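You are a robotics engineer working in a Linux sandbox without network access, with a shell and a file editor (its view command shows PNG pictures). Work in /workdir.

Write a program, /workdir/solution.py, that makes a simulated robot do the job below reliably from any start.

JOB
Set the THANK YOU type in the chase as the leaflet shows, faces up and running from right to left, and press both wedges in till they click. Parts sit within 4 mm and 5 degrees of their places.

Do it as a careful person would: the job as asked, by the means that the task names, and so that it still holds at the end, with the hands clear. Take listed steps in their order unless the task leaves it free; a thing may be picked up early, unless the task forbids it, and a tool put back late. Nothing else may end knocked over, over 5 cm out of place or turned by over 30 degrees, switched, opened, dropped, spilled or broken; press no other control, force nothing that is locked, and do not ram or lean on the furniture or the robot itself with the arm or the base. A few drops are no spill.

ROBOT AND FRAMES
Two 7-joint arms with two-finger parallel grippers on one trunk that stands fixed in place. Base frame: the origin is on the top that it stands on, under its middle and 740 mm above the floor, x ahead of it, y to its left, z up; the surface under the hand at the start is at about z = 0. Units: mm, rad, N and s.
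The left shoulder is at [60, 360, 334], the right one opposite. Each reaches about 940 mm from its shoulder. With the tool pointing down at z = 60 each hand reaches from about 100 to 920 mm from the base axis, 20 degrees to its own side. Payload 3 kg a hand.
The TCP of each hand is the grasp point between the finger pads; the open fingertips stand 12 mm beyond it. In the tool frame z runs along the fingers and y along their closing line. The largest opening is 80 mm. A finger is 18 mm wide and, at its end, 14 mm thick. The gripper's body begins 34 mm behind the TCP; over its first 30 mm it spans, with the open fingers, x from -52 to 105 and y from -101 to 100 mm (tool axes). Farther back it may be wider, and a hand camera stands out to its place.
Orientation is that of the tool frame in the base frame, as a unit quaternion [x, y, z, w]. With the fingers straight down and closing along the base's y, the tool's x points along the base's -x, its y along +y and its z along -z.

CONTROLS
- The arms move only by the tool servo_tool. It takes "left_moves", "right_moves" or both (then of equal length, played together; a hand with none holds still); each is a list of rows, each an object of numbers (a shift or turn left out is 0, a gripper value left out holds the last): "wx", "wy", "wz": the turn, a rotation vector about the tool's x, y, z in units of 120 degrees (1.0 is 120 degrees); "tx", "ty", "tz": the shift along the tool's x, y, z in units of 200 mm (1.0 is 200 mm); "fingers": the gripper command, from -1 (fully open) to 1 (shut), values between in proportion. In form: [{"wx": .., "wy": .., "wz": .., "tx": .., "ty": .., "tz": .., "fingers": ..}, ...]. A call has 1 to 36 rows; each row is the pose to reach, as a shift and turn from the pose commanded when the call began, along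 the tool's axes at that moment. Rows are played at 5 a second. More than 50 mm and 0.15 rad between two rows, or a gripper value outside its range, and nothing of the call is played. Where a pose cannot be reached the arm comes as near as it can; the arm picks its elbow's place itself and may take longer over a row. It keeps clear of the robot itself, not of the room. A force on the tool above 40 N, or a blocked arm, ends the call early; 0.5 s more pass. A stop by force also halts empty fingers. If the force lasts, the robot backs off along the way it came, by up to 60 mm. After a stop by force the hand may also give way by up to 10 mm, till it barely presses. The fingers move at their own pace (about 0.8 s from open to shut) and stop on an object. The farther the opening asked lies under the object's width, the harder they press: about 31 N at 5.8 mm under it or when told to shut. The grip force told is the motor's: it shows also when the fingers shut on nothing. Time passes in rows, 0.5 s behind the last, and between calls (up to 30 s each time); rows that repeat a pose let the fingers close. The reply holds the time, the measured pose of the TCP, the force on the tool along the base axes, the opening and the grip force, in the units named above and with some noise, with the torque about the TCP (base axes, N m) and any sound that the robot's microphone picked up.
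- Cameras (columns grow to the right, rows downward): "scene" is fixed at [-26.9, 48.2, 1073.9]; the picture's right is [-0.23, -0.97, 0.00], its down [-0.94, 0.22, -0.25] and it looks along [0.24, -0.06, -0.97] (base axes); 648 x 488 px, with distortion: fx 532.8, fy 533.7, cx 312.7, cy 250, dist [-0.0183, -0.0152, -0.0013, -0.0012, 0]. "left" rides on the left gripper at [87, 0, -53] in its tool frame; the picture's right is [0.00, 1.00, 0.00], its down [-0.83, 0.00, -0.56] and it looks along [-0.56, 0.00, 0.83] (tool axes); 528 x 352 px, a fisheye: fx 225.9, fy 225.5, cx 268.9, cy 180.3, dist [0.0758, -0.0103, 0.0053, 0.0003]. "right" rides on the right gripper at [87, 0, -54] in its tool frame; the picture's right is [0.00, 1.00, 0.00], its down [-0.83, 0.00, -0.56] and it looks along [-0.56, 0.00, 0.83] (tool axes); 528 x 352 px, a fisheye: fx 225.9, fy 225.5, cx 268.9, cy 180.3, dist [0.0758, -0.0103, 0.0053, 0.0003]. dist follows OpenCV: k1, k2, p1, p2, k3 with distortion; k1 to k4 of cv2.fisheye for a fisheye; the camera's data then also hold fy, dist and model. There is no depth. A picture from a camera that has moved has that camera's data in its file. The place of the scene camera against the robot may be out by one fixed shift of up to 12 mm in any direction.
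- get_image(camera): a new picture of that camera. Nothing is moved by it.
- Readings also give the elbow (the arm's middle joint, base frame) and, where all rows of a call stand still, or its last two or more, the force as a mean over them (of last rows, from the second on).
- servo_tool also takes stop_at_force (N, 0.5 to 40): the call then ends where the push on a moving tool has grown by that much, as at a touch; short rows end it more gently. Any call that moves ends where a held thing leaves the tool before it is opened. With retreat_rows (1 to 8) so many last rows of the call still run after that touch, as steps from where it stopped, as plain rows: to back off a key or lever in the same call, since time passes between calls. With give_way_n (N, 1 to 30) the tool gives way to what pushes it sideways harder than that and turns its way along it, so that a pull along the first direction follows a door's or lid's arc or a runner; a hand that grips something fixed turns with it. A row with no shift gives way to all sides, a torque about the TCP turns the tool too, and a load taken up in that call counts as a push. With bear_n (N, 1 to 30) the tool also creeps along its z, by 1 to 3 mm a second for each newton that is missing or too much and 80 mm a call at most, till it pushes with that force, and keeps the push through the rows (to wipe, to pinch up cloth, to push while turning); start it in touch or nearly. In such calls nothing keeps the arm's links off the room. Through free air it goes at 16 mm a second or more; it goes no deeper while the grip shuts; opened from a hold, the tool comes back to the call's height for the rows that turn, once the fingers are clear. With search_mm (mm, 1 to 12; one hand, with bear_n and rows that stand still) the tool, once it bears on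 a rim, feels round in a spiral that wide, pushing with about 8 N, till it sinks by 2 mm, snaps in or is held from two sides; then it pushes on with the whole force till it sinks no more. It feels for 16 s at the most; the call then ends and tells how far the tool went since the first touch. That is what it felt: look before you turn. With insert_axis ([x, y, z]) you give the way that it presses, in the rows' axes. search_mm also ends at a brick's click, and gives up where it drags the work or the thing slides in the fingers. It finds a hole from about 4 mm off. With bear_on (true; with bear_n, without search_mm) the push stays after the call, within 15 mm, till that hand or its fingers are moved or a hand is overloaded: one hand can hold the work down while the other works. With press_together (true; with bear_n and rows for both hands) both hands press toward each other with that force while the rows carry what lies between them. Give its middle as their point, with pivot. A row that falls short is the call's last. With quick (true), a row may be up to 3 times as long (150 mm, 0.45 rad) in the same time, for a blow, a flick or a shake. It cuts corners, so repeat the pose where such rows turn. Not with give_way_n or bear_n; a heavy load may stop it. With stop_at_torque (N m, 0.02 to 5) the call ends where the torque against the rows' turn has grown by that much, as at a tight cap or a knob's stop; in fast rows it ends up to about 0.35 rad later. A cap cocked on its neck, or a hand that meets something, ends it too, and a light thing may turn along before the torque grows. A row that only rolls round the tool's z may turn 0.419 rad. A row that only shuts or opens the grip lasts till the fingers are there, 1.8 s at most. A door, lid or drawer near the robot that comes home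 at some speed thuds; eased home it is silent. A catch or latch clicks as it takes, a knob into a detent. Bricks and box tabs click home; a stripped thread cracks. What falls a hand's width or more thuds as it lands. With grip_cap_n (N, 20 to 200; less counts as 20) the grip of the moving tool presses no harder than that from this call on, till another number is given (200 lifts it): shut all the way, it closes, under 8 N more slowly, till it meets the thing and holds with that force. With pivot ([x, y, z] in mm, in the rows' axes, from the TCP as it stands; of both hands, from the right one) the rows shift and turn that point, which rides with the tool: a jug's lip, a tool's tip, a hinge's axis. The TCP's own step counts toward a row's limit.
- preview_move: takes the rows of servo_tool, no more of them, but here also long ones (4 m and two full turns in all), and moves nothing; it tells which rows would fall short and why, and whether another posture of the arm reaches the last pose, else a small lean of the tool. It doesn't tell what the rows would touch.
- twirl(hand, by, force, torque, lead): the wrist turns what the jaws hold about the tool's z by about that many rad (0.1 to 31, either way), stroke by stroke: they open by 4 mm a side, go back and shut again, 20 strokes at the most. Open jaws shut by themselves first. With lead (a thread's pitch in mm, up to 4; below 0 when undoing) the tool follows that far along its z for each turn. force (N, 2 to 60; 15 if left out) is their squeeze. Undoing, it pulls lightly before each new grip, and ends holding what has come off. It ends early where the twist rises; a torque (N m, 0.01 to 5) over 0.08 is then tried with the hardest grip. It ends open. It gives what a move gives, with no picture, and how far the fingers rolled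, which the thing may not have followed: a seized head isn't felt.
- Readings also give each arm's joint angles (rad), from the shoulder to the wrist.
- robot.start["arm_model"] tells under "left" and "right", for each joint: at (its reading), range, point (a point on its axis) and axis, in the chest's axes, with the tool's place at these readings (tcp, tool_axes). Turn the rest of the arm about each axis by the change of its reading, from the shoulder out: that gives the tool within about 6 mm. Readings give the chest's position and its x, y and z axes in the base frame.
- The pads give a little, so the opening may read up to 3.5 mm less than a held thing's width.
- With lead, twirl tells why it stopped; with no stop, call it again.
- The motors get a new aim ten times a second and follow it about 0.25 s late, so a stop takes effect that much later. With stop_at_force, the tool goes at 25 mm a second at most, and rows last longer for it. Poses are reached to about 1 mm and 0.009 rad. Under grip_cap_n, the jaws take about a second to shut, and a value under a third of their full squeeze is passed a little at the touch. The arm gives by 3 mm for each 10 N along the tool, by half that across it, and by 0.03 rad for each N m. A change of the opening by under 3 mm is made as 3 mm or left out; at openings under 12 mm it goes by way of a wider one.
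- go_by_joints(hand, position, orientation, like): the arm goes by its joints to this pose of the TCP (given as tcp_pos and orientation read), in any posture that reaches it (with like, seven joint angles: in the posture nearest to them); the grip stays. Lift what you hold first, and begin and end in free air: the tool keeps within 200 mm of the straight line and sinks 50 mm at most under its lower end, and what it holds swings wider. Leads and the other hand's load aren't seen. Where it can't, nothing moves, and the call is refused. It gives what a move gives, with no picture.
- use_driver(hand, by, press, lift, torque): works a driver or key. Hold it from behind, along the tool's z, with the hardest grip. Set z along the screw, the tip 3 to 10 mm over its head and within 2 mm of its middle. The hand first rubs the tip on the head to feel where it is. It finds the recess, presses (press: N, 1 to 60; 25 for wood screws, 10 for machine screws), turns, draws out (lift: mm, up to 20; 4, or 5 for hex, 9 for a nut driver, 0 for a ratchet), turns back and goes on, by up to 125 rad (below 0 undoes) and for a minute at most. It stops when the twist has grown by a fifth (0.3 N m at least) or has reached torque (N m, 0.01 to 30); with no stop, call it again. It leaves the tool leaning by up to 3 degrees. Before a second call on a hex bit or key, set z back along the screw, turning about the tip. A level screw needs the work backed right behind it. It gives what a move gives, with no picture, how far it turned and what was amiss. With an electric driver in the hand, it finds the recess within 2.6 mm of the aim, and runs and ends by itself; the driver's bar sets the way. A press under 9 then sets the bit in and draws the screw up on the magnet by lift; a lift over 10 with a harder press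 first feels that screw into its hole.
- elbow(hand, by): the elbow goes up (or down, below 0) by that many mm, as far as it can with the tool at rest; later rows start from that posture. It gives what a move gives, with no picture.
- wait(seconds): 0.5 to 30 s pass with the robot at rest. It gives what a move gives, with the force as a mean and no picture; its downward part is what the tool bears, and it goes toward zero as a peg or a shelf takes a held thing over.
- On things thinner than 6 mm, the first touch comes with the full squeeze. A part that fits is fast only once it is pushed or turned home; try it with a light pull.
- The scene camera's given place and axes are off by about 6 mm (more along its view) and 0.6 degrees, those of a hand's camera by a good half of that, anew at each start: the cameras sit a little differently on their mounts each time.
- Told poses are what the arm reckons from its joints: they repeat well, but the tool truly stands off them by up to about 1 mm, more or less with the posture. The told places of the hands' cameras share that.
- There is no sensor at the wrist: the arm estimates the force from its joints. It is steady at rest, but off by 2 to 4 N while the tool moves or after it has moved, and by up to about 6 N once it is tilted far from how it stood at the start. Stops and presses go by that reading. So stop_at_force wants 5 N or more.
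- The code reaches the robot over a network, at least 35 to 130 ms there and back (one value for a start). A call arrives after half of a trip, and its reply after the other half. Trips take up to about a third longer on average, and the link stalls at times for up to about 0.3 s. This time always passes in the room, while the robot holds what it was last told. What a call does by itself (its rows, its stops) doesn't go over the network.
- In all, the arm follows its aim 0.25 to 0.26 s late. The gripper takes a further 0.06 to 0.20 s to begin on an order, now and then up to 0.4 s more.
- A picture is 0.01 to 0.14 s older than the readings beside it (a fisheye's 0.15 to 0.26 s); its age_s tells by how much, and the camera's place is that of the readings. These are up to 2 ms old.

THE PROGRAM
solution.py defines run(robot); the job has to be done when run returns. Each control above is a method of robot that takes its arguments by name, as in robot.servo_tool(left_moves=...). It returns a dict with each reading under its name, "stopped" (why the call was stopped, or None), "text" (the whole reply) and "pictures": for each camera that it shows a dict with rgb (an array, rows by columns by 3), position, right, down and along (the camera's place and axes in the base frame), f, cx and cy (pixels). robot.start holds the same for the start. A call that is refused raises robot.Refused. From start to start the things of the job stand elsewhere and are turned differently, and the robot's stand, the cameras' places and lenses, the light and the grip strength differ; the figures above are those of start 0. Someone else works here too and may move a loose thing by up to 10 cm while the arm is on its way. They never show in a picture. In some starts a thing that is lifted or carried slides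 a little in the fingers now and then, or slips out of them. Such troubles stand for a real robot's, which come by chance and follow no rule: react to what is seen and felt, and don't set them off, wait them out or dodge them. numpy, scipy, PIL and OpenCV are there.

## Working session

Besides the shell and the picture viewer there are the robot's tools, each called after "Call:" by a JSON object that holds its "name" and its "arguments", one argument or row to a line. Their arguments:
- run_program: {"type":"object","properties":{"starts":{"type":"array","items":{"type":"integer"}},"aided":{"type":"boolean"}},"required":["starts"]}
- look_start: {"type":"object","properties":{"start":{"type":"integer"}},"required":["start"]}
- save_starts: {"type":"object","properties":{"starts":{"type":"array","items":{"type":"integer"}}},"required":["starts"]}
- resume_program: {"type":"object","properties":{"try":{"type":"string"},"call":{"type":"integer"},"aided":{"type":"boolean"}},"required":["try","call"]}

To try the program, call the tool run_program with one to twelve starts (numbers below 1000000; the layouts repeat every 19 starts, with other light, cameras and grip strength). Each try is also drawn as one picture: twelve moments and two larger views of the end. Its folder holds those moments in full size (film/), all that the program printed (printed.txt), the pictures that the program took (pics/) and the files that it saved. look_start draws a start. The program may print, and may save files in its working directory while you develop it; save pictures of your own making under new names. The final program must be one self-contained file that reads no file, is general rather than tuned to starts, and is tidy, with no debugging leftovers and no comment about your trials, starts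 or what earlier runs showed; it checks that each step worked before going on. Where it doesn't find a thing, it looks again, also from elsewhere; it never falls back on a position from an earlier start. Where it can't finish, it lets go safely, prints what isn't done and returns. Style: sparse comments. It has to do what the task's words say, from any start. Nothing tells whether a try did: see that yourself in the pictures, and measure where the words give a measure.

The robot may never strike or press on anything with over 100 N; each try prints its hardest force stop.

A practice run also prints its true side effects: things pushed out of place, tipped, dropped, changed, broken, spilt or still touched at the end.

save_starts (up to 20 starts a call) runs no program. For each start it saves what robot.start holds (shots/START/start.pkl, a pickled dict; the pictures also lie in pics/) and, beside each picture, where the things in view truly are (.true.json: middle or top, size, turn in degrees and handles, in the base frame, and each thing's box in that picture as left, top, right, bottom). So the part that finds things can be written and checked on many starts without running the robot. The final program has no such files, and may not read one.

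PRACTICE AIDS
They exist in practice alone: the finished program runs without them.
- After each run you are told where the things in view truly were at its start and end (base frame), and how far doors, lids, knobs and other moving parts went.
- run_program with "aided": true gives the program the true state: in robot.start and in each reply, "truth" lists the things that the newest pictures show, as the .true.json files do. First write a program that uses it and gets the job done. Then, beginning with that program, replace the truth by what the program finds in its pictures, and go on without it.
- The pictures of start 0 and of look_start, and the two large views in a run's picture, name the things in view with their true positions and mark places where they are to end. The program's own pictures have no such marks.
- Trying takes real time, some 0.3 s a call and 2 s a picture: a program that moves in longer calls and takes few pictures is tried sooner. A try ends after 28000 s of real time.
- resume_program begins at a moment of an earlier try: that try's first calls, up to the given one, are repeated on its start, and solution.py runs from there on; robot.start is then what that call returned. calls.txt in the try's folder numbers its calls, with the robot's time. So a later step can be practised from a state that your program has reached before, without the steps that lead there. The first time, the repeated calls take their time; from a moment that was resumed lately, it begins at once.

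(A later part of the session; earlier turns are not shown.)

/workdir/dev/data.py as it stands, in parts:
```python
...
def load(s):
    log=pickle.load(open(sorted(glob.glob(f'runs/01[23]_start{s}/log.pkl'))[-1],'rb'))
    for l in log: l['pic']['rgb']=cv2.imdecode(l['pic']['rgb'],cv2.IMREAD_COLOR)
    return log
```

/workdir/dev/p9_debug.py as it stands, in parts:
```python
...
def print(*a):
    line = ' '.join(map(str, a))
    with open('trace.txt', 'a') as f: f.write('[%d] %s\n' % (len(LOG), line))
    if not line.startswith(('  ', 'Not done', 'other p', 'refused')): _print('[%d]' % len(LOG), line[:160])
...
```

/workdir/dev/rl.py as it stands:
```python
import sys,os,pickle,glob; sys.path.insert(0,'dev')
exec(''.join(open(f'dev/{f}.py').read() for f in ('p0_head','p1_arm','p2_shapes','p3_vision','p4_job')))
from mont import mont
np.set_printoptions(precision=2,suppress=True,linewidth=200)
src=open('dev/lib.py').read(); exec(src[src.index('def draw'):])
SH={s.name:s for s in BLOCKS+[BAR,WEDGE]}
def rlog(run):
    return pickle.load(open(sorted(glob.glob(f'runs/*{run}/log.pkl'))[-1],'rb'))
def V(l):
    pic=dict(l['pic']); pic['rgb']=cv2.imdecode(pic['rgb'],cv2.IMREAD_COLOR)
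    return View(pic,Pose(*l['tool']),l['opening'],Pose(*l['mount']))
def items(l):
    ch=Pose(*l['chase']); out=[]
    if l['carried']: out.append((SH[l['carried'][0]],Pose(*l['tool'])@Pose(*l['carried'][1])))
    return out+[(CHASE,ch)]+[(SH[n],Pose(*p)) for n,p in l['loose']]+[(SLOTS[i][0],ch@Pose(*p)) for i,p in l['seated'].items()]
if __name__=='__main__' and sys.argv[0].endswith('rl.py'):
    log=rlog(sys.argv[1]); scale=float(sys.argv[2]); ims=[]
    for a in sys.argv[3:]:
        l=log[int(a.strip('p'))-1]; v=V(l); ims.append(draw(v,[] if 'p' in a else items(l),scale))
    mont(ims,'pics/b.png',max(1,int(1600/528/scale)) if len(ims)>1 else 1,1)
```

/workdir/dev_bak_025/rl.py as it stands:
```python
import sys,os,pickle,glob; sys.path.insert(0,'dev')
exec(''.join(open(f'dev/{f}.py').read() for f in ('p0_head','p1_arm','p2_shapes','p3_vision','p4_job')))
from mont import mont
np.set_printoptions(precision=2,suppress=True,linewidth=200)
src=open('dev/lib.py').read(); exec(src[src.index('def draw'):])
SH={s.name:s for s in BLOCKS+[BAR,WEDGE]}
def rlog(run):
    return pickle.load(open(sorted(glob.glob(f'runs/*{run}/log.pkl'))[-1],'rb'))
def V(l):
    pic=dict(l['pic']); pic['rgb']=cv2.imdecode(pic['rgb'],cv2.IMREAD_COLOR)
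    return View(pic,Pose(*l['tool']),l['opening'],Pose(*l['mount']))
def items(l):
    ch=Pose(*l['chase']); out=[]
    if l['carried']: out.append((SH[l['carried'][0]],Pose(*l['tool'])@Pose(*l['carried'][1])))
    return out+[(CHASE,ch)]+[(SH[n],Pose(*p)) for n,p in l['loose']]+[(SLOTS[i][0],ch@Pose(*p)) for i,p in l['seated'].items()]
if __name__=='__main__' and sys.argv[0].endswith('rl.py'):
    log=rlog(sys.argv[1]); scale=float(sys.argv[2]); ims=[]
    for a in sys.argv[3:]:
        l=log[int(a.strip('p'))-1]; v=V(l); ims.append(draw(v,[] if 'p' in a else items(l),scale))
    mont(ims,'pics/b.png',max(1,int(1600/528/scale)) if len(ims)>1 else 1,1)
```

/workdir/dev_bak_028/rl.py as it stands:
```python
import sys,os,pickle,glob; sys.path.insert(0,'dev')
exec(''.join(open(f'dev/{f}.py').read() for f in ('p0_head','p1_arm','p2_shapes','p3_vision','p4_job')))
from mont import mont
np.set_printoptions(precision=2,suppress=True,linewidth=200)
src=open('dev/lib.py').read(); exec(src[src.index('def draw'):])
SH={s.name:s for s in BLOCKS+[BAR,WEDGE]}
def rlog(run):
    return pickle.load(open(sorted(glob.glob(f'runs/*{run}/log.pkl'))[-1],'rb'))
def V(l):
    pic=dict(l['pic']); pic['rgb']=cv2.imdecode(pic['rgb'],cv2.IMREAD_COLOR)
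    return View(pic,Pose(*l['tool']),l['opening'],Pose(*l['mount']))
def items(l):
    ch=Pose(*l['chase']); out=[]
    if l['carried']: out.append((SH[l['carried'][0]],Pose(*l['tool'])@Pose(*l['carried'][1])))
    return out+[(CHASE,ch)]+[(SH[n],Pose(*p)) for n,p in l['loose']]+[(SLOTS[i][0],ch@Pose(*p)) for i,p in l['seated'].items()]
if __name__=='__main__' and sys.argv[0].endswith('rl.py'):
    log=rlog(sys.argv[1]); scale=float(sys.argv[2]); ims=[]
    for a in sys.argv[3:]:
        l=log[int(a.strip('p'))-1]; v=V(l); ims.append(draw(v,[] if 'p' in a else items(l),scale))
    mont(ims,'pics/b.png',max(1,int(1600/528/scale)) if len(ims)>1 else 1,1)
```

Call:
{"name": "resume_program", "arguments": {
  "try": "033_start42",
  "call": 324,
  "aided": true
}}

```text
start 42: the program ran to its end; ended at 1543 s after 392 calls; force stops 0; side effects: none; picture: runs/035_start42/film.png
truly, at the start (base frame, mm): letter t block middle [350.0, 244.0, 20.0], turned -90.0 degrees; letter h block middle [448.0, 111.0, 20.0], turned -151.0 degrees; letter a block middle [467.0, 355.0, 17.0], turned 138.0 degrees; letter n block middle [426.0, 178.0, 20.0], turned -90.0 degrees; letter k block middle [174.0, 123.0, 12.0], turned 62.0 degrees; spacer bar middle [425.0, -333.0, 16.0], turned -101.0 degrees; heart ornament middle [350.0, 178.0, 20.0], turned -90.0 degrees; letter y block middle [441.0, 255.0, 20.0], turned -169.0 degrees; letter o block middle [350.0, 112.0, 20.0], turned -90.0 degrees; letter u block middle [174.0, 208.0, 12.0], turned 92.0 degrees; flower ornament middle [274.0, 178.0, 20.0], turned -90.0 degrees; spacer bar middle [350.0, -383.0, 16.0], turned -98.0 degrees; locking wedge middle [275.0, -224.0, 16.0], turned 59.0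 degrees; locking wedge middle [259.0, -310.0, 16.0], turned -156.0 degrees; type leaflet middle [591.0, -157.0, 133.0], turned -88.0 degrees; type board middle [350.0, 210.0, 4.0], turned -90.0 degrees
truly, at the end (base frame, mm): letter t block middle [387.0, -135.0, 19.0], turned -90.0 degrees; letter h block middle [387.0, -104.0, 19.0], turned 90.0 degrees; letter a block middle [387.0, -71.0, 19.0], turned -90.0 degrees; letter n block middle [387.0, -40.0, 19.0], turned -90.0 degrees; letter k block middle [387.0, -9.0, 19.0], turned -90.0 degrees; spacer bar middle [358.0, -70.0, 15.0], turned -90.0 degrees; heart ornament middle [329.0, -130.0, 19.0], turned -90.0 degrees; letter y block middle [329.0, -96.0, 19.0], turned -90.0 degrees; letter o block middle [329.0, -69.0, 19.0], turned -90.0 degrees; letter u block middle [329.0, -42.0, 19.0], turned -90.0 degrees; flower ornament middle [329.0, -10.0, 19.0], turned -90.0 degrees; spacer bar middle [300.0, -70.0, 15.0], turned -90.0 degrees; locking wedge middle [282.0, -112.0, 24.0], turned 90.0 degrees; locking wedge middle [282.0, -28.0, 24.0], turned -90.0 degrees
[44] Setback: the flower is not where it was
[71] Setback: the fingers met something on the way to the wedge
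[83] Setback: the wedge did not go down into its place
[91] Setback: the wedge slipped out
[103] end: seated 14 clicked 2 time 1542 cpu 113
```

```bash
cd /workdir; d=$(ls -d runs/*start42 | tail -1); echo $d; grep -v "chase \[\|sits [A-Zfh]\|in hand\|pre-grasp" $d/trace.txt | cut -c1-170 | awk 'NR<14 || /bear|eased|pressed|FORCE|Setback|wedge|audit/'; for r in 19:96:103 48:85:92 49:80:92; do IFS=: read s a b <<< $r; echo == $s; awk -F'[][]' -v a=$a -v b=$b '$2>=a && $2<=b' runs/033_start$s/trace.txt | grep -v "chase \[\|sits" | cut -c1-210; done
```

```text
runs/035_start42
[14]   survey [0, 1, 2, 3, 4] heart(350,177) wedge(275,-225) flower(274,177) wedge(258,-311) bar(348,-383) bar(350,-71) Y(441,254) O(350,111) U(173,207)
[16]     seen bar [350.5 -70.5  14.1] yaw -91 tilt 0 1.00 0.72 rival 0.81 2 | true spacer bar [ 0.5 -0.5 -0.9] yaw -91 tilt 0
[21]       sits bar [-1.4  0.1 -0.3  0.2  2.   0.6] 0.97 0.76 0.70
[21]   audit [0, 1, 2, 3, 4, 5] heart(350,177) wedge(276,-226) flower(274,177) wedge(258,-311) bar(348,-383) Y(441,254) O(350,111) U(173,207)
[23]     seen heart [350.7 176.4  19.5] yaw -89 tilt 0 0.78 0.82  2 | true heart ornament [ 0.7 -1.6 -0.5] yaw -90 tilt 0
[23]     heart set 0.5 
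[25]       seat [-1.2  0.7 -0.2] None [-4.5  5.3 -1.9]
[28]     seen Y [441.7 253.6  19.2] yaw -168 tilt 0 0.81 0.67 rival 0.62 2 | true letter y block [ 0.7 -1.4 -0.8] yaw -169 tilt 0
[28]     Y set 0.6 
[30]       touch 1 [-1.8  0.7  0.2]
[30]       seat [-1.8  0.7  0.2] stopped in row 5 (left hand): the force on the tool changed by as much as was asked; the commanded pose now lies on the row's line, as fa
[33]     seen O [350.  111.5  19.5] yaw -89 tilt 0 0.78 0.67 rival 0.65 2 | true letter o block [ 0.  -0.5 -0.5] yaw -90 tilt 0
[33]     O set 0.1 
[44] Setback: the flower is not where it was
[61]     seen wedge [ 274.1 -224.8   15.3] yaw -121 tilt 90 0.94 0.93 rival 0.86 2 | true locking wedge [-0.9 -0.8 -0.7] yaw 60 tilt 90
[61]     wedge set 14.0 move
[65]     seen wedge [ 148.5 -169.3   16.8] yaw 135 tilt 0 0.95 0.87 rival 0.79 2 | true locking wedge [-0.5 -0.3 -0.2] yaw -44 tilt 0
[65]     wedge set 0.5 
[67]       bear [ 281.8 -112.3   36.2] [-5.8 10.7 29.4]
[67]       eased [ 281.8 -112.3   36.2] [-2.1  2.8  9.3]
[67]       pressed [ 0.1 -0.3 -4.7] None [-2.1  2.8  9.3]
[68]       sits wedge [-1.3 -0.6  0.8  0.6  0.2 -0.2] 0.94 0.51 0.70
[70]     seen wedge [ 259.2 -310.2   15.8] yaw 23 tilt 88 0.87 0.83 rival 0.91 2 | true locking wedge [ 0.2 -0.2 -0.2] yaw -156 tilt 90
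[70]     wedge set 14.0 move
[71] Setback: the fingers met something on the way to the wedge
[73]     seen wedge [ 258.4 -310.6   15.4] yaw 23 tilt 89 0.87 0.86 rival 0.91 2 | true locking wedge [-0.6 -0.6 -0.6] yaw -156 tilt 90
[73]     wedge set 14.0 move
[77]     seen wedge [ 212.9 -232.6    7.9] yaw 0 tilt 89 0.83 0.76 rival 0.92 2 | true locking wedge [-0.1 -0.6 -0.1] yaw 180 tilt 90
[77]     wedge set 14.0 move
[81]     seen wedge [396.2 217.1  23.7] yaw 0 tilt 1 0.96 0.87 rival 0.86 2 | true locking wedge [-0.8 -0.9 -1.3] yaw -180 tilt 0
[81]     wedge set 0.9 
[83] Setback: the wedge did not go down into its place
[88]       sits wedge [-0.2 -0.4  0.3  0.  -1.3 -0.1] 0.89 0.60 0.70
[88]       sits wedge [ 0.  0. -0.  0.  0.  0.] -1.00 0.00 0.70
[88]   audit [0, 1, 2, 3, 4, 5, 6, 7, 8, 9, 10, 11, 12] wedge(180,-167)
[90]     seen wedge [ 181.  -168.4   17. ] yaw 0 tilt 0 0.96 0.88 rival 0.85 2 | true locking wedge [ 0.  -0.4 -0. ] yaw 0 tilt 0
[90]     wedge set 0.3 
[91] Setback: the wedge slipped out
[96]     seen wedge [ 202.6 -164.    17. ] yaw 0 tilt 0 0.92 0.88 rival 0.83 2 | true locking wedge [-0.4 -0.  -0. ] yaw 0 tilt 0
[96]     wedge set 0.1 
[98]       bear [281.5 -28.2  36.3] [-8.8  8.7 27.9]
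[98]       eased [281.5 -28.2  36.3] [-4.4  1.9  6.1]
[98]       pressed [-1.1 -0.1 -4.2] None [-4.4  1.9  6.1]
[99]       sits wedge [-1.3 -0.4  1.  -0.6  0.1  0.4] 0.94 0.72 0.70
[103]       sits wedge [-0.3 -0.5  0.1 -1.5 -1.5  1.9] 0.91 0.62 0.70
[103]       sits wedge [-0.6  0.2 -0.1 -0.7 -1.1  2.8] 0.88 0.67 0.70
[103]   audit [0, 1, 2, 3, 4, 5, 6, 7, 8, 9, 10, 11, 12, 13] 
== 19
[97]     seen O [299.6 -61.   18.6] yaw 110 tilt 179 0.81 0.53  2 | true letter o block [ 0.6 -0.  -0.4] yaw -69 tilt 180
[97]     O set 14.0 move
[98]       pre-grasp [ 0.1  0.4 -0.5] 1.00 0.18
[99]       in hand [-0.2 -0.   0.2 -0.   0.3  0. ] 1.00 0.60
[99]       put down [ 0.6 -0.9  1.9] stopped in row 17 (right hand): the force on the tool changed by as much as was asked; the commanded pose now lies on the row's line, as far along as the tool got
[101]     seen O [330.1 138.5  21.7] yaw -156 tilt 90 0.69 0.60  2 | true letter o block [1.1 1.5 0.7] yaw 72 tilt 90
[101]     O set 14.0 move
[101] refused right [ 1.1  0.3 -0.6  1.8 -1.   0.5  0.4] [ 1.2  0.8  0.2  1.6 -0.9  1.6 -0.5] [671.2  39.4 433.8] [303. 165.  88.] it found no way there; nothing moved
[101] refused right [ 1.3  0.7 -0.2  1.2 -0.8  0.2  0.4] [ 1.2  0.8  0.2  1.6 -0.9  1.6 -0.5] [384.4 445.9 437.6] [303. 165.  88.] it found no way there; nothing moved
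[101] refused right [ 1.3  0.7 -0.2  1.2 -0.8  0.2  0.4] [ 1.2  0.8  0.2  1.6 -0.9  1.6 -0.5] [384.4 445.9 437.6] [303. 165.  88.] it found no way there; nothing moved
[101] refused right [ 1.4  0.9 -0.3  1.5 -1.5  0.8 -0.1] [ 1.2  0.8  0.2  1.6 -0.9  1.6 -0.5] [489.7 296.8 151. ] [303. 165.  88.] it found no way there; nothing moved
[101] Setback: no free way for the right arm
[103]     seen O [330.6 137.9  21.1] yaw 80 tilt 90 0.65 0.60  2 | true letter o block [1.6 0.9 0.1] yaw 72 tilt 90
[103]     O set 14.0 move
== 48
[85]       pre-grasp [0.1 0.2 0. ] 0.81 0.75
[86]       in hand [-0.1 -0.6 -0.7  0.  -0.2 -0.1] 1.00 0.33
[86]       seat [-0.2  0.   0. ] None [-2.6  1.2 -1.8]
[89]     seen bar [ 435.3 -374.    14.1] yaw 77 tilt 9 0.96 0.79 rival 0.86 2 | true spacer bar [-0.7 -1.   0.1] yaw 77 tilt 10
[89]     bar set 9.0 move
[90]       pre-grasp [ 0.2 -0.7  0.1] 1.00 0.53
[90] Setback: no free way for the right arm
[91]       in hand [-1.4  1.6  5.9 -0.1  0.9  0.4] 0.98 0.58
[91]       put down [-0.1 -0.4 -1. ] None
== 49
[80]       pre-grasp [ 1.6 -1.2  0.9] 0.79 0.61
[81]       in hand [ 0.5 -0.6 -0.8  0.  -0.8 -0.2] 0.00 0.81
[81]       put down [-0.1  0.1 -0.1] None
[83]     seen U [178.4 158.3  12.2] yaw -134 tilt 1 0.76 0.67 rival 0.60 2 | true letter u block [-0.6 -0.7  0.2] yaw -135 tilt 0
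[83]     U set 1.1 
[84]       pre-grasp [-0.1 -0.2  0.6] 0.75 0.58
[84] Setback: the grip on the U is 54.1 mm wide
[91]     seen U [127.2  89.4  11.5] yaw -131 tilt 0 0.83 0.66 rival 0.58 2 | true letter u block [-0.8  1.4 -0.5] yaw -132 tilt 0
[91]     U set 2.8 
[92]       pre-grasp [ 0.3 -1.9 -0.7] 0.77 0.61
```

```bash
cd /workdir; awk -F'[][]' '$2>=70 && $2<=72 || $2>=81 && $2<=85' runs/035_start42/trace.txt | cut -c1-210; python3 - <<'E'
import pickle,numpy as np
log=pickle.load(open('/workdir/runs/035_start42/log.pkl','rb'))
for i in (70,81,82,83):
    l=log[i]; print(i+1,l['side'],l['tool'][0].round(),l['tool'][1][:,2].round(2),[(t['name'][:9],t['centre'],t['yaw'],t['tilt']) for t in l['truth'] if any(k in t['name'] for k in ('chase','wedge','bar','board'))])
print([t for t in log[70]['truth'] if 'board' in t['name']])
E
python3 dev/rl.py 035_start42 1.5 71 82 83 84
```

```text
[70]     seen wedge [ 259.2 -310.2   15.8] yaw 23 tilt 88 0.87 0.83 rival 0.91 2 | true locking wedge [ 0.2 -0.2 -0.2] yaw -156 tilt 90
[70]     wedge set 14.0 move
[71]       pre-grasp [-0.5 -1.3  1.2] 0.99 0.89
[71] Setback: the fingers met something on the way to the wedge
[81]     seen wedge [396.2 217.1  23.7] yaw 0 tilt 1 0.96 0.87 rival 0.86 2 | true locking wedge [-0.8 -0.9 -1.3] yaw -180 tilt 0
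[81]     wedge set 0.9 
[82]       pre-grasp [ 0.3 -0.7  0.4] 0.91 0.84
[83]       in hand [-0.1 -0.2  4.5  0.  -0.2 -0. ] 0.81 0.26
[83]       chase [ 0.4 -0.6 -0.2  0.1] 0.36
[83]       touch 0 [-8.   0.2  8.8]
[83]       seat [-6.   0.2 17.1] stopped in row 6 (left hand): the force on the tool changed by as much as was asked; the commanded pose now lies on the row's line, as far along as the tool got [-0.6 -1.7 -0.5]
[83] Setback: the wedge did not go down into its place
[84]       in hand [ 0.3 -0.   9.8  0.3  0.5 -0.1] 0.97 0.86
[84]       put down [ 0.2  0.5 -0.1] stopped in row 16 (left hand): the force on the tool changed by as much as was asked; the commanded pose now lies on the row's line, as far along as the tool got
71 right [ 241. -270.   83.] [ 0.35 -0.78 -0.51] [('spacer ba', [358.0, -70.0, 15.0], -90.0, 0), ('spacer ba', [300.0, -70.0, 15.0], -90.0, 0), ('locking w', [282.0, -112.0, 24.0], 90.0, 0), ('locking w', [259.0, -310.0, 16.0], -156.0, 90), ('furniture', [350.0, -320.0, 4.0], -90.0, 0), ('type chas', [340.0, -70.0, 10.0], -90.0, 0)]
82 left [396. 217.  90.] [ 0.01  0.02 -1.  ] [('spacer ba', [358.0, -70.0, 15.0], -90.0, 0), ('spacer ba', [300.0, -70.0, 15.0], -90.0, 0), ('locking w', [282.0, -112.0, 24.0], 90.0, 0), ('locking w', [397.0, 218.0, 25.0], -180.0, 0), ('type boar', [350.0, 210.0, 4.0], -90.0, 0), ('type chas', [340.0, -70.0, 10.0], -90.0, 0)]
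83 left [276. -28.  69.] [-0. -0. -1.] [('spacer ba', [358.0, -70.0, 15.0], -90.0, 0), ('spacer ba', [300.0, -70.0, 15.0], -90.0, 0), ('locking w', [282.0, -112.0, 24.0], 90.0, 0), ('locking w', [275.0, -29.0, 42.0], -90.0, 2), ('type chas', [340.0, -70.0, 10.0], -90.0, 0), ('type boar', [350.0, 210.0, 4.0], -90.0, 0)]
84 left [ 181. -168.   94.] [-0. -0. -1.] [('spacer ba', [358.0, -70.0, 15.0], -90.0, 0), ('spacer ba', [300.0, -70.0, 15.0], -90.0, 0), ('locking w', [282.0, -112.0, 24.0], 90.0, 0), ('locking w', [181.0, -168.0, 67.0], 0.0, 1), ('type chas', [340.0, -70.0, 10.0], -90.0, 0), ('furniture', [350.0, -320.0, 4.0], -90.0, 0)]
[{'name': 'furniture board', 'centre': [350.0, -320.0, 4.0], 'size': [210.0, 190.0, 8.0], 'yaw': -90.0, 'tilt': 0, 'foot_top_z': [0.0, 8.0]}]
```

View /workdir/pics/b.png

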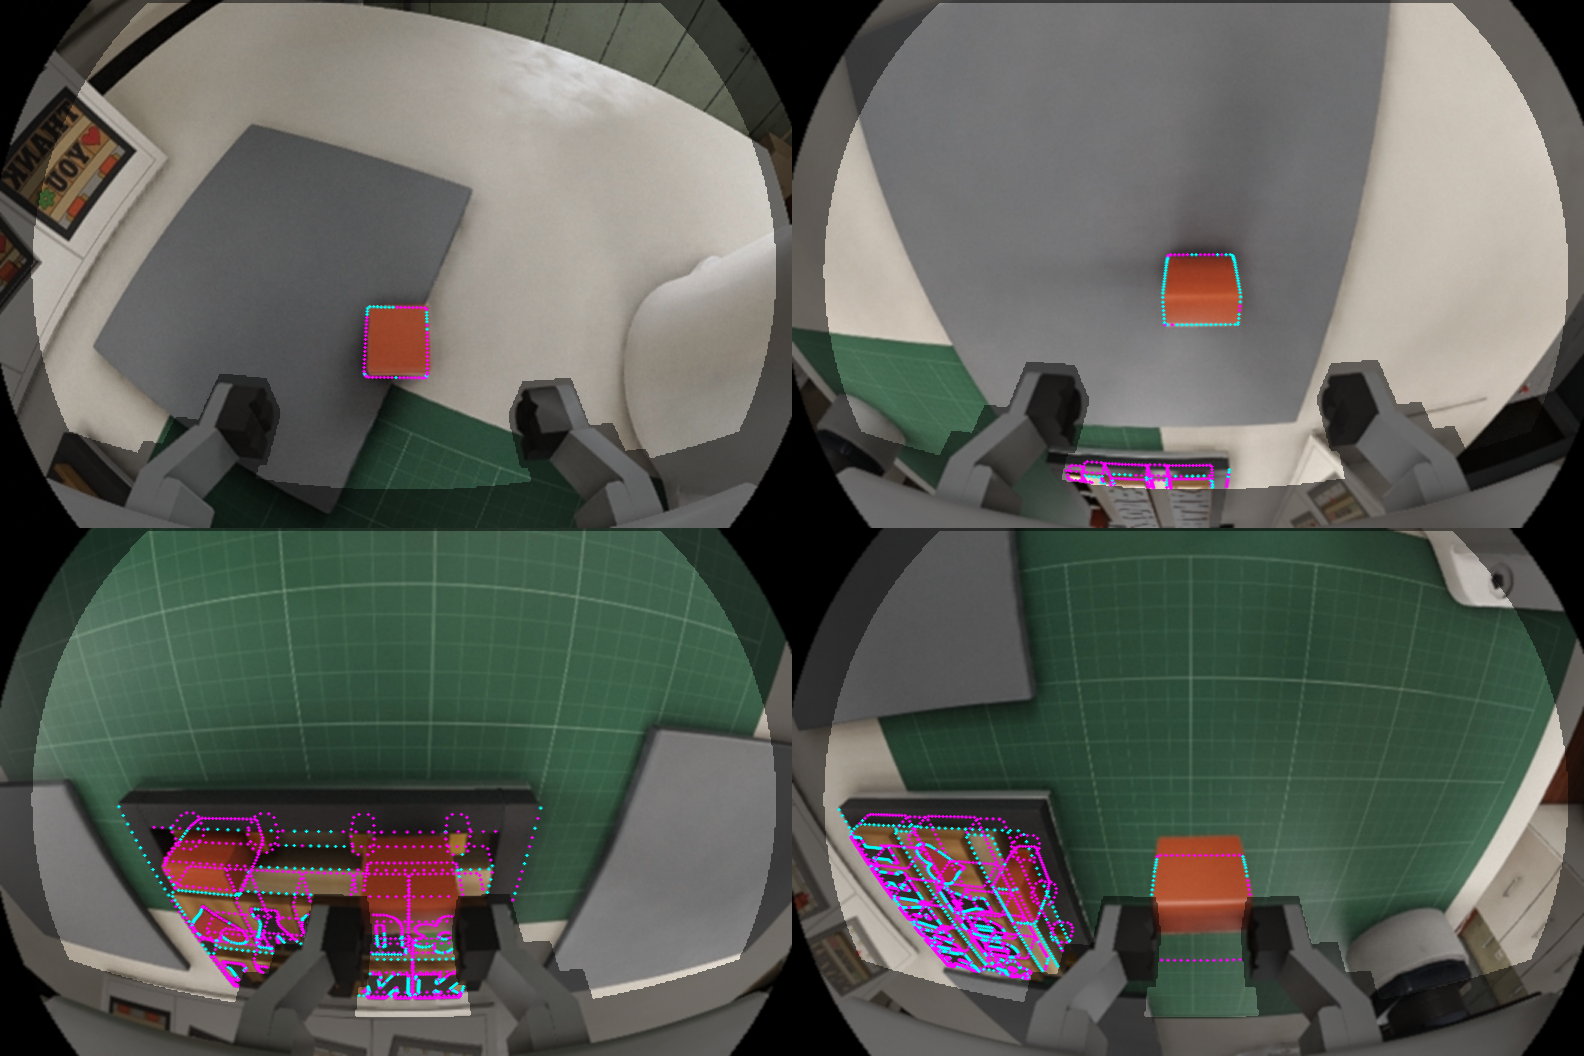

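```bash
cd /workdir; ls; ls dev; wc -l dev/p*; cat dev/build.sh
```

```text
dev
dev_bak_025
dev_bak_028
pics
runs
shots
solution.py
start0
tr.py
base0.py
base1.py
base2.py
build.sh
cal.pkl
data.py
e1.py
e2.py
e3.py
e4.py
e5.py
ed.py
glyph_avg.pkl
glyphs.pkl
he0.npy
kin0.py
lib.py
mont.py
o0.txt
o1.txt
p0_head.py
p1_arm.py
p2_shapes.py
p3_vision.py
p4_job.py
p8_state.py
p9_debug.py
resume.py
rl.py
sim.py
t1.py
t10.py
t11.py
t12.py
t13.py
t14.py
t15.py
t16.py
t17.py
t18.py
t19.py
t2.py
t20.py
t21.out
t21.py
t22.py
t23.py
t24.py
t25.py
t26.py
t27.py
t28.py
t29.py
t3.py
t30.py
t31.py
t32.py
t33.py
t34.py
t35.py
t4.py
t5.py
t6.py
t7.py
t8.py
t9.py
vis0.py
x1.py
x2.py
x3.py
x4.py
   81 dev/p0_head.py
  254 dev/p1_arm.py
  128 dev/p2_shapes.py
  448 dev/p3_vision.py
  820 dev/p4_job.py
    2 dev/p8_state.py
   39 dev/p9_debug.py
 1772 total
cd /workdir; [ "$1" = r ] || printf '\nRESUME = None\n' > dev/p8_state.py
cat dev/p0_head.py dev/p1_arm.py dev/p2_shapes.py dev/p3_vision.py dev/p4_job.py dev/p8_state.py dev/p9_debug.py > solution.py; python3 -c "import solution" && wc -l solution.py
```

```bash
cd /workdir; cat dev/p0_head* dev/p1_arm*
```

```text
"""Sets the THANK YOU type in the chase and locks it with the two wedges."""
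import time
from copy import copy
from itertools import combinations, product

import cv2
import numpy as np
from scipy import fft, ndimage
from scipy.spatial import ConvexHull
from scipy.spatial.transform import Rotation

X, Y, Z = np.eye(3)


class Setback(Exception):
    """A step did not work; it may be tried again."""


# ---------------------------------------------------------------- geometry

def turn(axis, degrees):
    return Rotation.from_rotvec(np.radians(degrees) * np.asarray(axis, float)).as_matrix()


def unit(v):
    return v / np.maximum(np.linalg.norm(v, axis=-1, keepdims=True), 1e-9)


def angle_between(a, b):
    return np.degrees(np.arccos(np.clip(unit(a) @ unit(b), -1, 1)))


class Pose:
    def __init__(self, p=(0, 0, 0), R=np.eye(3)):
        self.p, self.R = np.array(p, float), np.array(R, float)

    def __matmul__(self, other):
        return Pose(self(other.p), self.R @ other.R)

    def __call__(self, points):
        return np.asarray(points, float) @ self.R.T + self.p

    def __add__(self, shift):
        return Pose(self.p + shift, self.R)

    def inv(self):
        return Pose(-self.p @ self.R, self.R.T)

    def nudged(self, d):
        """Shifted by d[:3] (mm) and turned about its own origin by d[3:] (degrees), in outer axes."""
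        return Pose(self.p + d[:3], turn(d[3:], 1) @ self.R)

    def offset_from(self, other):
        return np.r_[self.p - other.p, Rotation.from_matrix(self.R @ other.R.T).as_rotvec(degrees=True)]


def pointing_down(p, yaw=0, lean=0):
    """A tool pose; a positive lean raises the hand's camera."""
    return Pose(p, turn(Z, yaw) @ np.diag([-1.0, 1, -1]) @ turn(Y, lean))


def box(low, high, frame=Pose()):
    low, high = np.array(low, float), np.array(high, float)
    return frame @ Pose((low + high) / 2), np.abs(high - low) / 2


def box_gap(points, boxes):
    """The distance of each point from the nearest of the boxes, negative inside."""
    gap = np.full(points.shape[:-1], 1e3)
    for pose, half in boxes:
        d = np.abs((points - pose.p) @ pose.R) - half
        gap = np.minimum(gap, np.linalg.norm(np.maximum(d, 0), axis=-1) + np.minimum(d.max(-1), 0))
    return gap


def box_skin(a_box, spacing):
    pose, half = a_box
    ticks = [np.linspace(-h, h, int(np.ceil(2 * h / spacing)) + 1) for h in half]
    grid = np.stack(np.meshgrid(*ticks), -1).reshape(-1, 3)
    return pose(grid[(np.abs(grid) > half - 1e-6).any(1)])



# ---------------------------------------------------------------- arms

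TIP = 12.0
HAND = [box((-21, -102, -110), (21, 102, -34)), box((-52, -16, -82), (-21, 16, -43)),
        box((-13, -16, -27), (13, 16, 1), Pose((87, 0, -53), turn(Y, -34))), box((21, -6, -98), (80, 6, -68)),
        box((-44, -44, -200), (44, 44, -107))]
HAND_SKIN = np.vstack([box_skin((pose, half + 1.2), 12 if half.max() > 30 else 5) for pose, half in HAND])
HAND_HULL = np.vstack([box_skin(b, 36) for b in HAND] + [[x, y, TIP] for x in (-9, 9) for y in (-40, 0, 40)])
POST = [box((-70, -58, 0), (73, 58, 143)), box((-50, -36, 0), (23, 36, 1200))]
REALM = (680, 720, 560)
PARKED = np.array([0, -0.5, -0.6, 2.45, -0.3, 1.15, -0.4])


def finger_boxes(opening):
    h = opening / 2
    return [box((-x, s * (h + y0), z0), (x, s * (h + y1), z1)) for s in (-1, 1)
            for x, y0, y1, z0, z1 in ((9, 0, 14, -6, TIP), (10, 3, 21, -16, -6), (11, 6, 27, -34, -16))]


def finger_skin(opening):
    return np.vstack([box_skin(b, 5) for b in finger_boxes(opening)])


class Arm:
    def __init__(self, robot, side):
        self.robot, self.side = robot, side
        start = robot.start
        model = start['arm_model'][side]
        chest = Pose(start['chest position'], np.array(start['chest axes']).T)
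        self.rest, self.range = np.array(model['at']), np.array(model['range'])
        self.points, self.axes = chest(model['point']), unit(np.array(model['axis']) @ chest.R.T)
        tool_axes = Rotation.from_matrix(np.array(model['tool_axes']).T).as_matrix()
        self.rest_tool = chest @ Pose(model['tcp'], tool_axes)
        self.cross = np.array([np.cross(np.eye(3), a) for a in self.axes])
        self.shoulder = self.points[0]
        self.outward = np.sign(self.shoulder[1])
        self.mount = Pose()
        self.hull = HAND_HULL
        self.obstacles = list
        self.other = None
        self.clicks, self.unreached = 0, []
        self.rng = np.random.default_rng(0)
        self.read(start)
        self.aim = self.pose

    def read(self, reply):
        self.reply = reply
        self.pose = Pose(reply[self.side + '_tcp_pos'],
                         Rotation.from_quat(reply[self.side + '_orientation']).as_matrix())
        self.q = np.array(reply[self.side + '_joint angles'])
        self.opening = reply[self.side + '_gripper_width']
        self.clicks += any(sound in str(reply.get('heard')) for sound in ('snap', 'click'))
        self.force = np.array(reply[self.side + '_wrist_force'])
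        if 'limit' in str(reply.get('stopped')) or np.abs(self.force).max() > 36: print('      FORCE', reply.get('stopped'), self.force)  # DEBUG
        if 'heard' in reply.get('text', ''): print('      heard', reply.get('heard'))  # DEBUG

    def forward(self, q):
        """For each row of joint angles: the tool's place and axes, and each joint's point and axis."""
        q = np.atleast_2d(q) - self.rest
        sin, cos = np.sin(q)[..., None, None], np.cos(q)[..., None, None]
        R, t = np.tile(np.eye(3), (len(q), 1, 1)), np.zeros((len(q), 3))
        points, axes = [], []
        for j, K in enumerate(self.cross):
            points.append(R @ self.points[j] + t)
            axes.append(R @ self.axes[j])
            R = R @ (np.eye(3) + sin[:, j] * K + (1 - cos[:, j]) * (K @ K))
            t = points[-1] - R @ self.points[j]
        return R @ self.rest_tool.p + t, R @ self.rest_tool.R, np.stack(points, 1), np.stack(axes, 1)

    def tool(self, q):
        p, R, _, _ = self.forward(q)
        return Pose(p[0], R[0])

    def inverse(self, pose, q, rounds=25):
        for _ in range(rounds):
            p, R, points, axes = self.forward(q)
            error = np.hstack([(pose.p - p) / 300, Rotation.from_matrix(pose.R @ R.transpose(0, 2, 1)).as_rotvec()])
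            J = np.concatenate([np.cross(axes, p[:, None] - points) / 300, axes], 2)
            step = (J @ np.linalg.solve(J.transpose(0, 2, 1) @ J + 5e-4 * np.eye(6), error[..., None]))[..., 0]
            step /= np.maximum(1, np.abs(step).max(1) / 0.5)[:, None]
            q = np.clip(q + step, self.range[:, 0] + 0.04, self.range[:, 1] - 0.04)
        return q, np.linalg.norm(error, axis=1) < 2e-3

    def links(self, q):
        """Balls that cover the arm from the shoulder to the wrist: their middles and radii."""
        p, R, P, A = self.forward(q)
        forearm = A[:, 4] * np.sign(np.sum(A[:, 4] * (P[:, 4] - P[:, 3]), 1))[:, None]
        balls = [(P[:, 1] + s * A[:, 1], 58) for s in (-70, 70)]
        balls += [(P[:, 1] + s * (P[:, 2] - P[:, 1]), 58) for s in (0.3, 0.55, 0.8)]
        balls += [(P[:, 3] + s * A[:, 3], 60) for s in (-55, 55)]
        balls += [(P[:, 4] - s * forearm, 58) for s in (300, 230, 160, 90)]
        balls += [(P[:, 4] + s * A[:, 5], 52) for s in (-70, 0, 70)]
        balls += [(p - 215 * R[:, :, 2], 55)]
        return np.stack([b[0] for b in balls], 1), np.array([b[1] for b in balls])

    def column_gap(self, points, foot, shaft):
        height = points[..., 2]
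        radius = np.interp(height, [125, 165], [foot, shaft]) - np.maximum(height - self.shoulder[2], 0)
        return np.linalg.norm(points[..., :2] - self.shoulder[:2], axis=-1) - radius

    def room(self, q, other_q):
        """The least gap of arm and hand to the surroundings, to the other arm and to the arm's own upper part."""
        p, R, _, _ = self.forward(q)
        balls, radii = self.links(q)
        hand = self.hull @ R.transpose(0, 2, 1) + p[:, None]
        points, sizes = np.concatenate([balls[:, 2:], hand], 1), np.r_[radii[2:], np.zeros(len(self.hull))]
        far, far_radii = self.other.links(other_q)
        far, far_radii = np.vstack([far[0], self.other.tool(other_q)(-50 * Z)]), np.r_[far_radii, 115]
        fore = slice(9, None)
        return np.min([
            (balls[..., 2] - radii).min(1) - 45,
            (box_gap(points, self.obstacles()) - sizes).min(1),
            (self.other.column_gap(points, 110, 66) - sizes).min(1),
            (np.linalg.norm(points[:, :, None] - far, axis=-1) - sizes[:, None] - far_radii).min((1, 2)) - 20,
            (np.linalg.norm(points[:, fore, None] - balls[:, None, :5], axis=-1) - sizes[fore, None]).min((1, 2)) - 58,
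            (self.column_gap(points[:, fore], 86, 62) - sizes[fore]).min(1),
            np.minimum(self.column_gap(p, 86, 62), self.other.column_gap(p, 86, 62)) - 46], 0)

    def postures(self, poses):
        """Joint angles for the first pose from which the others follow smoothly, best first, and their costs."""
        low, high = self.range.T
        bearing = np.arctan2(*(poses[0].p - self.shoulder)[1::-1]) * self.axes[0, 2]
        usual = np.array([[bearing - q3, 0.2, q3, 2.4, q5, 0.4, q7] for q3, q5, q7 in
                          product((-1.3, -0.6, 0, 0.6, 1.3), (-1, 0, 1), (-2.8, -0.8, 1.2))])
        seeds = np.vstack([self.q, usual, self.q + self.rng.normal(0, 0.4, (10, 7))])
        q, ok = self.inverse(poses[0], np.clip(seeds, low, high))
        track = [q[ok & (np.abs(q[:, 4]) < 1.7)]]
        for pose in poses[1:]:
            if not len(track[0]):
                break
            q, ok = self.inverse(pose, track[-1], 8)
            ok &= np.abs(q - track[-1]).max(1) < 0.9
            track = [t[ok] for t in track + [q]]
        q = track[0]
        if not len(q):
            return q, np.zeros(0)
        margin = np.min([np.minimum(t - low, high - t).min(1) for t in track], 0)
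        room = np.min([self.room(t, PARKED) for t in (track[0], track[-1])], 0)
        cost = (25 * np.maximum(0.3 - margin, 0) ** 2 + 0.1 * np.maximum(24 - room, 0) + 0.4 * np.abs(q[:, 2])
                + 0.6 * np.abs(q[:, 4]) + 3 * np.maximum(np.abs(q[:, [2, 4]]) - 1, 0).sum(1) + np.maximum(0.3 - q[:, 5], 0))
        order = [i for i in np.argsort(cost + 0.15 * np.abs(q - self.q).sum(1)) if room[i] > 2]
        return q[order], cost[order]

    def effort(self, *poses):
        doubt = sum(np.abs(poses[0].offset_from(pose)).max() < 60 for pose in self.unreached)
        return min(self.postures(poses)[1], default=np.inf) + 3 * doubt

    def way_is_free(self, route):
        path = np.vstack([np.linspace(a, b, int(np.abs(b - a).max() / 0.08) + 3)
                          for a, b in zip([self.q, *route], route)])
        p, R, _, _ = self.forward(path)
        low = (self.hull @ R.transpose(0, 2, 1) + p[:, None])[..., 2].min(1)
        if low.min() < min(100, low[0] - 4, low[-1] - 4) or R[:, 2, 2].max() > 0 or (np.abs(p) > REALM).any():
            return False
        if self.hull is not HAND_HULL and (p[:, 2] > max(p[0, 2], p[-1, 2]) + 150).any():
            return False
        room = self.room(path, self.other.q)
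        return room.min() > min(20, room[0] - 3, room[-1] - 3)

    def raised(self, q, height):
        up, ok = self.inverse(self.tool(q) + height * Z, q[None], 12)
        return up[0] if ok[0] else q

    def routes(self, goal):
        yield [goal]
        for height in (50, 130):
            yield [self.raised((self.q + goal) / 2, height), goal]
            yield [self.raised(self.q, height), self.raised(goal, height), goal]
        for _ in range(40):
            via = (self.q + goal) / 2 + self.rng.normal(0, [0.3, 0.3, 0.3, 0.4, 0.5, 0.4, 0.3])
            via = np.clip(via, self.range[:, 0] + 0.15, self.range[:, 1] - 0.15)
            yield [via, goal]
            yield [self.raised(self.q, 70), via, self.raised(goal, 70), goal]

    def stages(self, route):
        """The route, split where the tool would swing so far from a straight line that the robot takes another way."""
        stops = [self.q]
        for q in route:
            p = self.forward(np.linspace(stops[-1], q, 9))[0]
            bulge, sag = np.linalg.norm(p - np.linspace(p[0], p[-1], 9), axis=1).max(), p[[0, -1], 2].min() - p[:, 2].min()
            stops += list(np.linspace(stops[-1], q, 2 + int(max(bulge / 160, sag / 35)))[1:])
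        return stops[1:]

    def swing(self, q, pose):
        self.read(self.robot.go_by_joints(hand=self.side, position=pose.p.tolist(), like=q.tolist(),
                                          orientation=Rotation.from_matrix(pose.R).as_quat().tolist()))
        self.aim = self.pose if self.reply['stopped'] else pose
        if np.abs(self.q - q).max() > 0.25: print('other posture', self.q.round(2), q.round(2))  # DEBUG
        if self.reply['stopped']:
            raise Setback(self.reply['stopped'])

    def travel(self, pose, goals):
        refusals = 0
        for goal in goals:
            for route in filter(self.way_is_free, self.routes(goal)):
                try:
                    for q in self.stages(route)[:-1]:
                        self.swing(q, self.tool(q))
                    return self.swing(goal, pose)
                except self.robot.Refused as refusal:
                    print('refused', self.side, self.q.round(2), goal.round(2), self.pose.p, pose.p.round(), str(refusal)[-40:])  # DEBUG
                    refusals += 1
                    if refusals % 2 == 0:
                        break
            if refusals and np.abs(goal - self.q).max() < 0.5 and self.way_is_free([goal]) and self.move(pose, step=15):
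                return
            if refusals >= 4:
                break
        self.unreached.append(pose)
        raise Setback('no free way for the %s arm' % self.side)

    def park(self):
        if np.abs(self.q - PARKED).max() > 0.3:
            self.travel(self.tool(PARKED), [PARKED] * 2)

    def go(self, pose, then=()):
        """Travels through free air to a pose, in a posture that also suits the poses that follow."""
        self.other.park()
        self.travel(pose, self.postures([pose, *then])[0][:5])

    def rows(self, poses, step=40, hold=0):
        rows, last = [], self.aim
        for pose, length in zip(poses, np.broadcast_to(step, len(poses))):
            d = pose.offset_from(last)
            count = int(max(np.linalg.norm(d[:3]) / length, np.linalg.norm(d[3:]) / 7) + 1)
            for i in range(1, count + 1):
                rel = self.aim.inv() @ last.nudged(d * i / count)
                values = np.r_[rel.p / 200, Rotation.from_matrix(rel.R).as_rotvec(degrees=True) / 120]
                rows.append(dict(zip(('tx', 'ty', 'tz', 'wx', 'wy', 'wz'), values.tolist())))
            last = pose
        return rows + rows[-1:] * hold

    def move(self, *poses, step=40, hold=0, opening=None, **options):
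        """Straight moves through the poses; returns whether they ran to their end."""
        rows = self.rows(poses, step, hold)
        if opening is not None:
            rows = [dict(row, fingers=float(np.clip(1 - opening / 40, -1, 1))) for row in rows]
        self.read(self.robot.servo_tool(**{self.side + '_moves': rows}, **options))
        stopped = self.reply['stopped'] or any('out of reach' in key for key in self.reply)
        self.aim = self.pose if stopped else poses[-1]
        return not stopped

    def grip(self, opening):
        self.move(self.aim, opening=opening)

    def bear(self, force, **options):
        """Pushes straight down, then takes back most of what the arm gave under the push."""
        self.move(self.aim, hold=14, bear_n=force, insert_axis=(-Z @ self.aim.R).tolist(), **options)
        print('      bear', self.pose.p, self.force)  # DEBUG
        self.move(self.aim + 0.27 * max(self.force[2], 0) * Z, step=4)
        print('      eased', self.pose.p, self.force)  # DEBUG
        self.aim = self.pose
```

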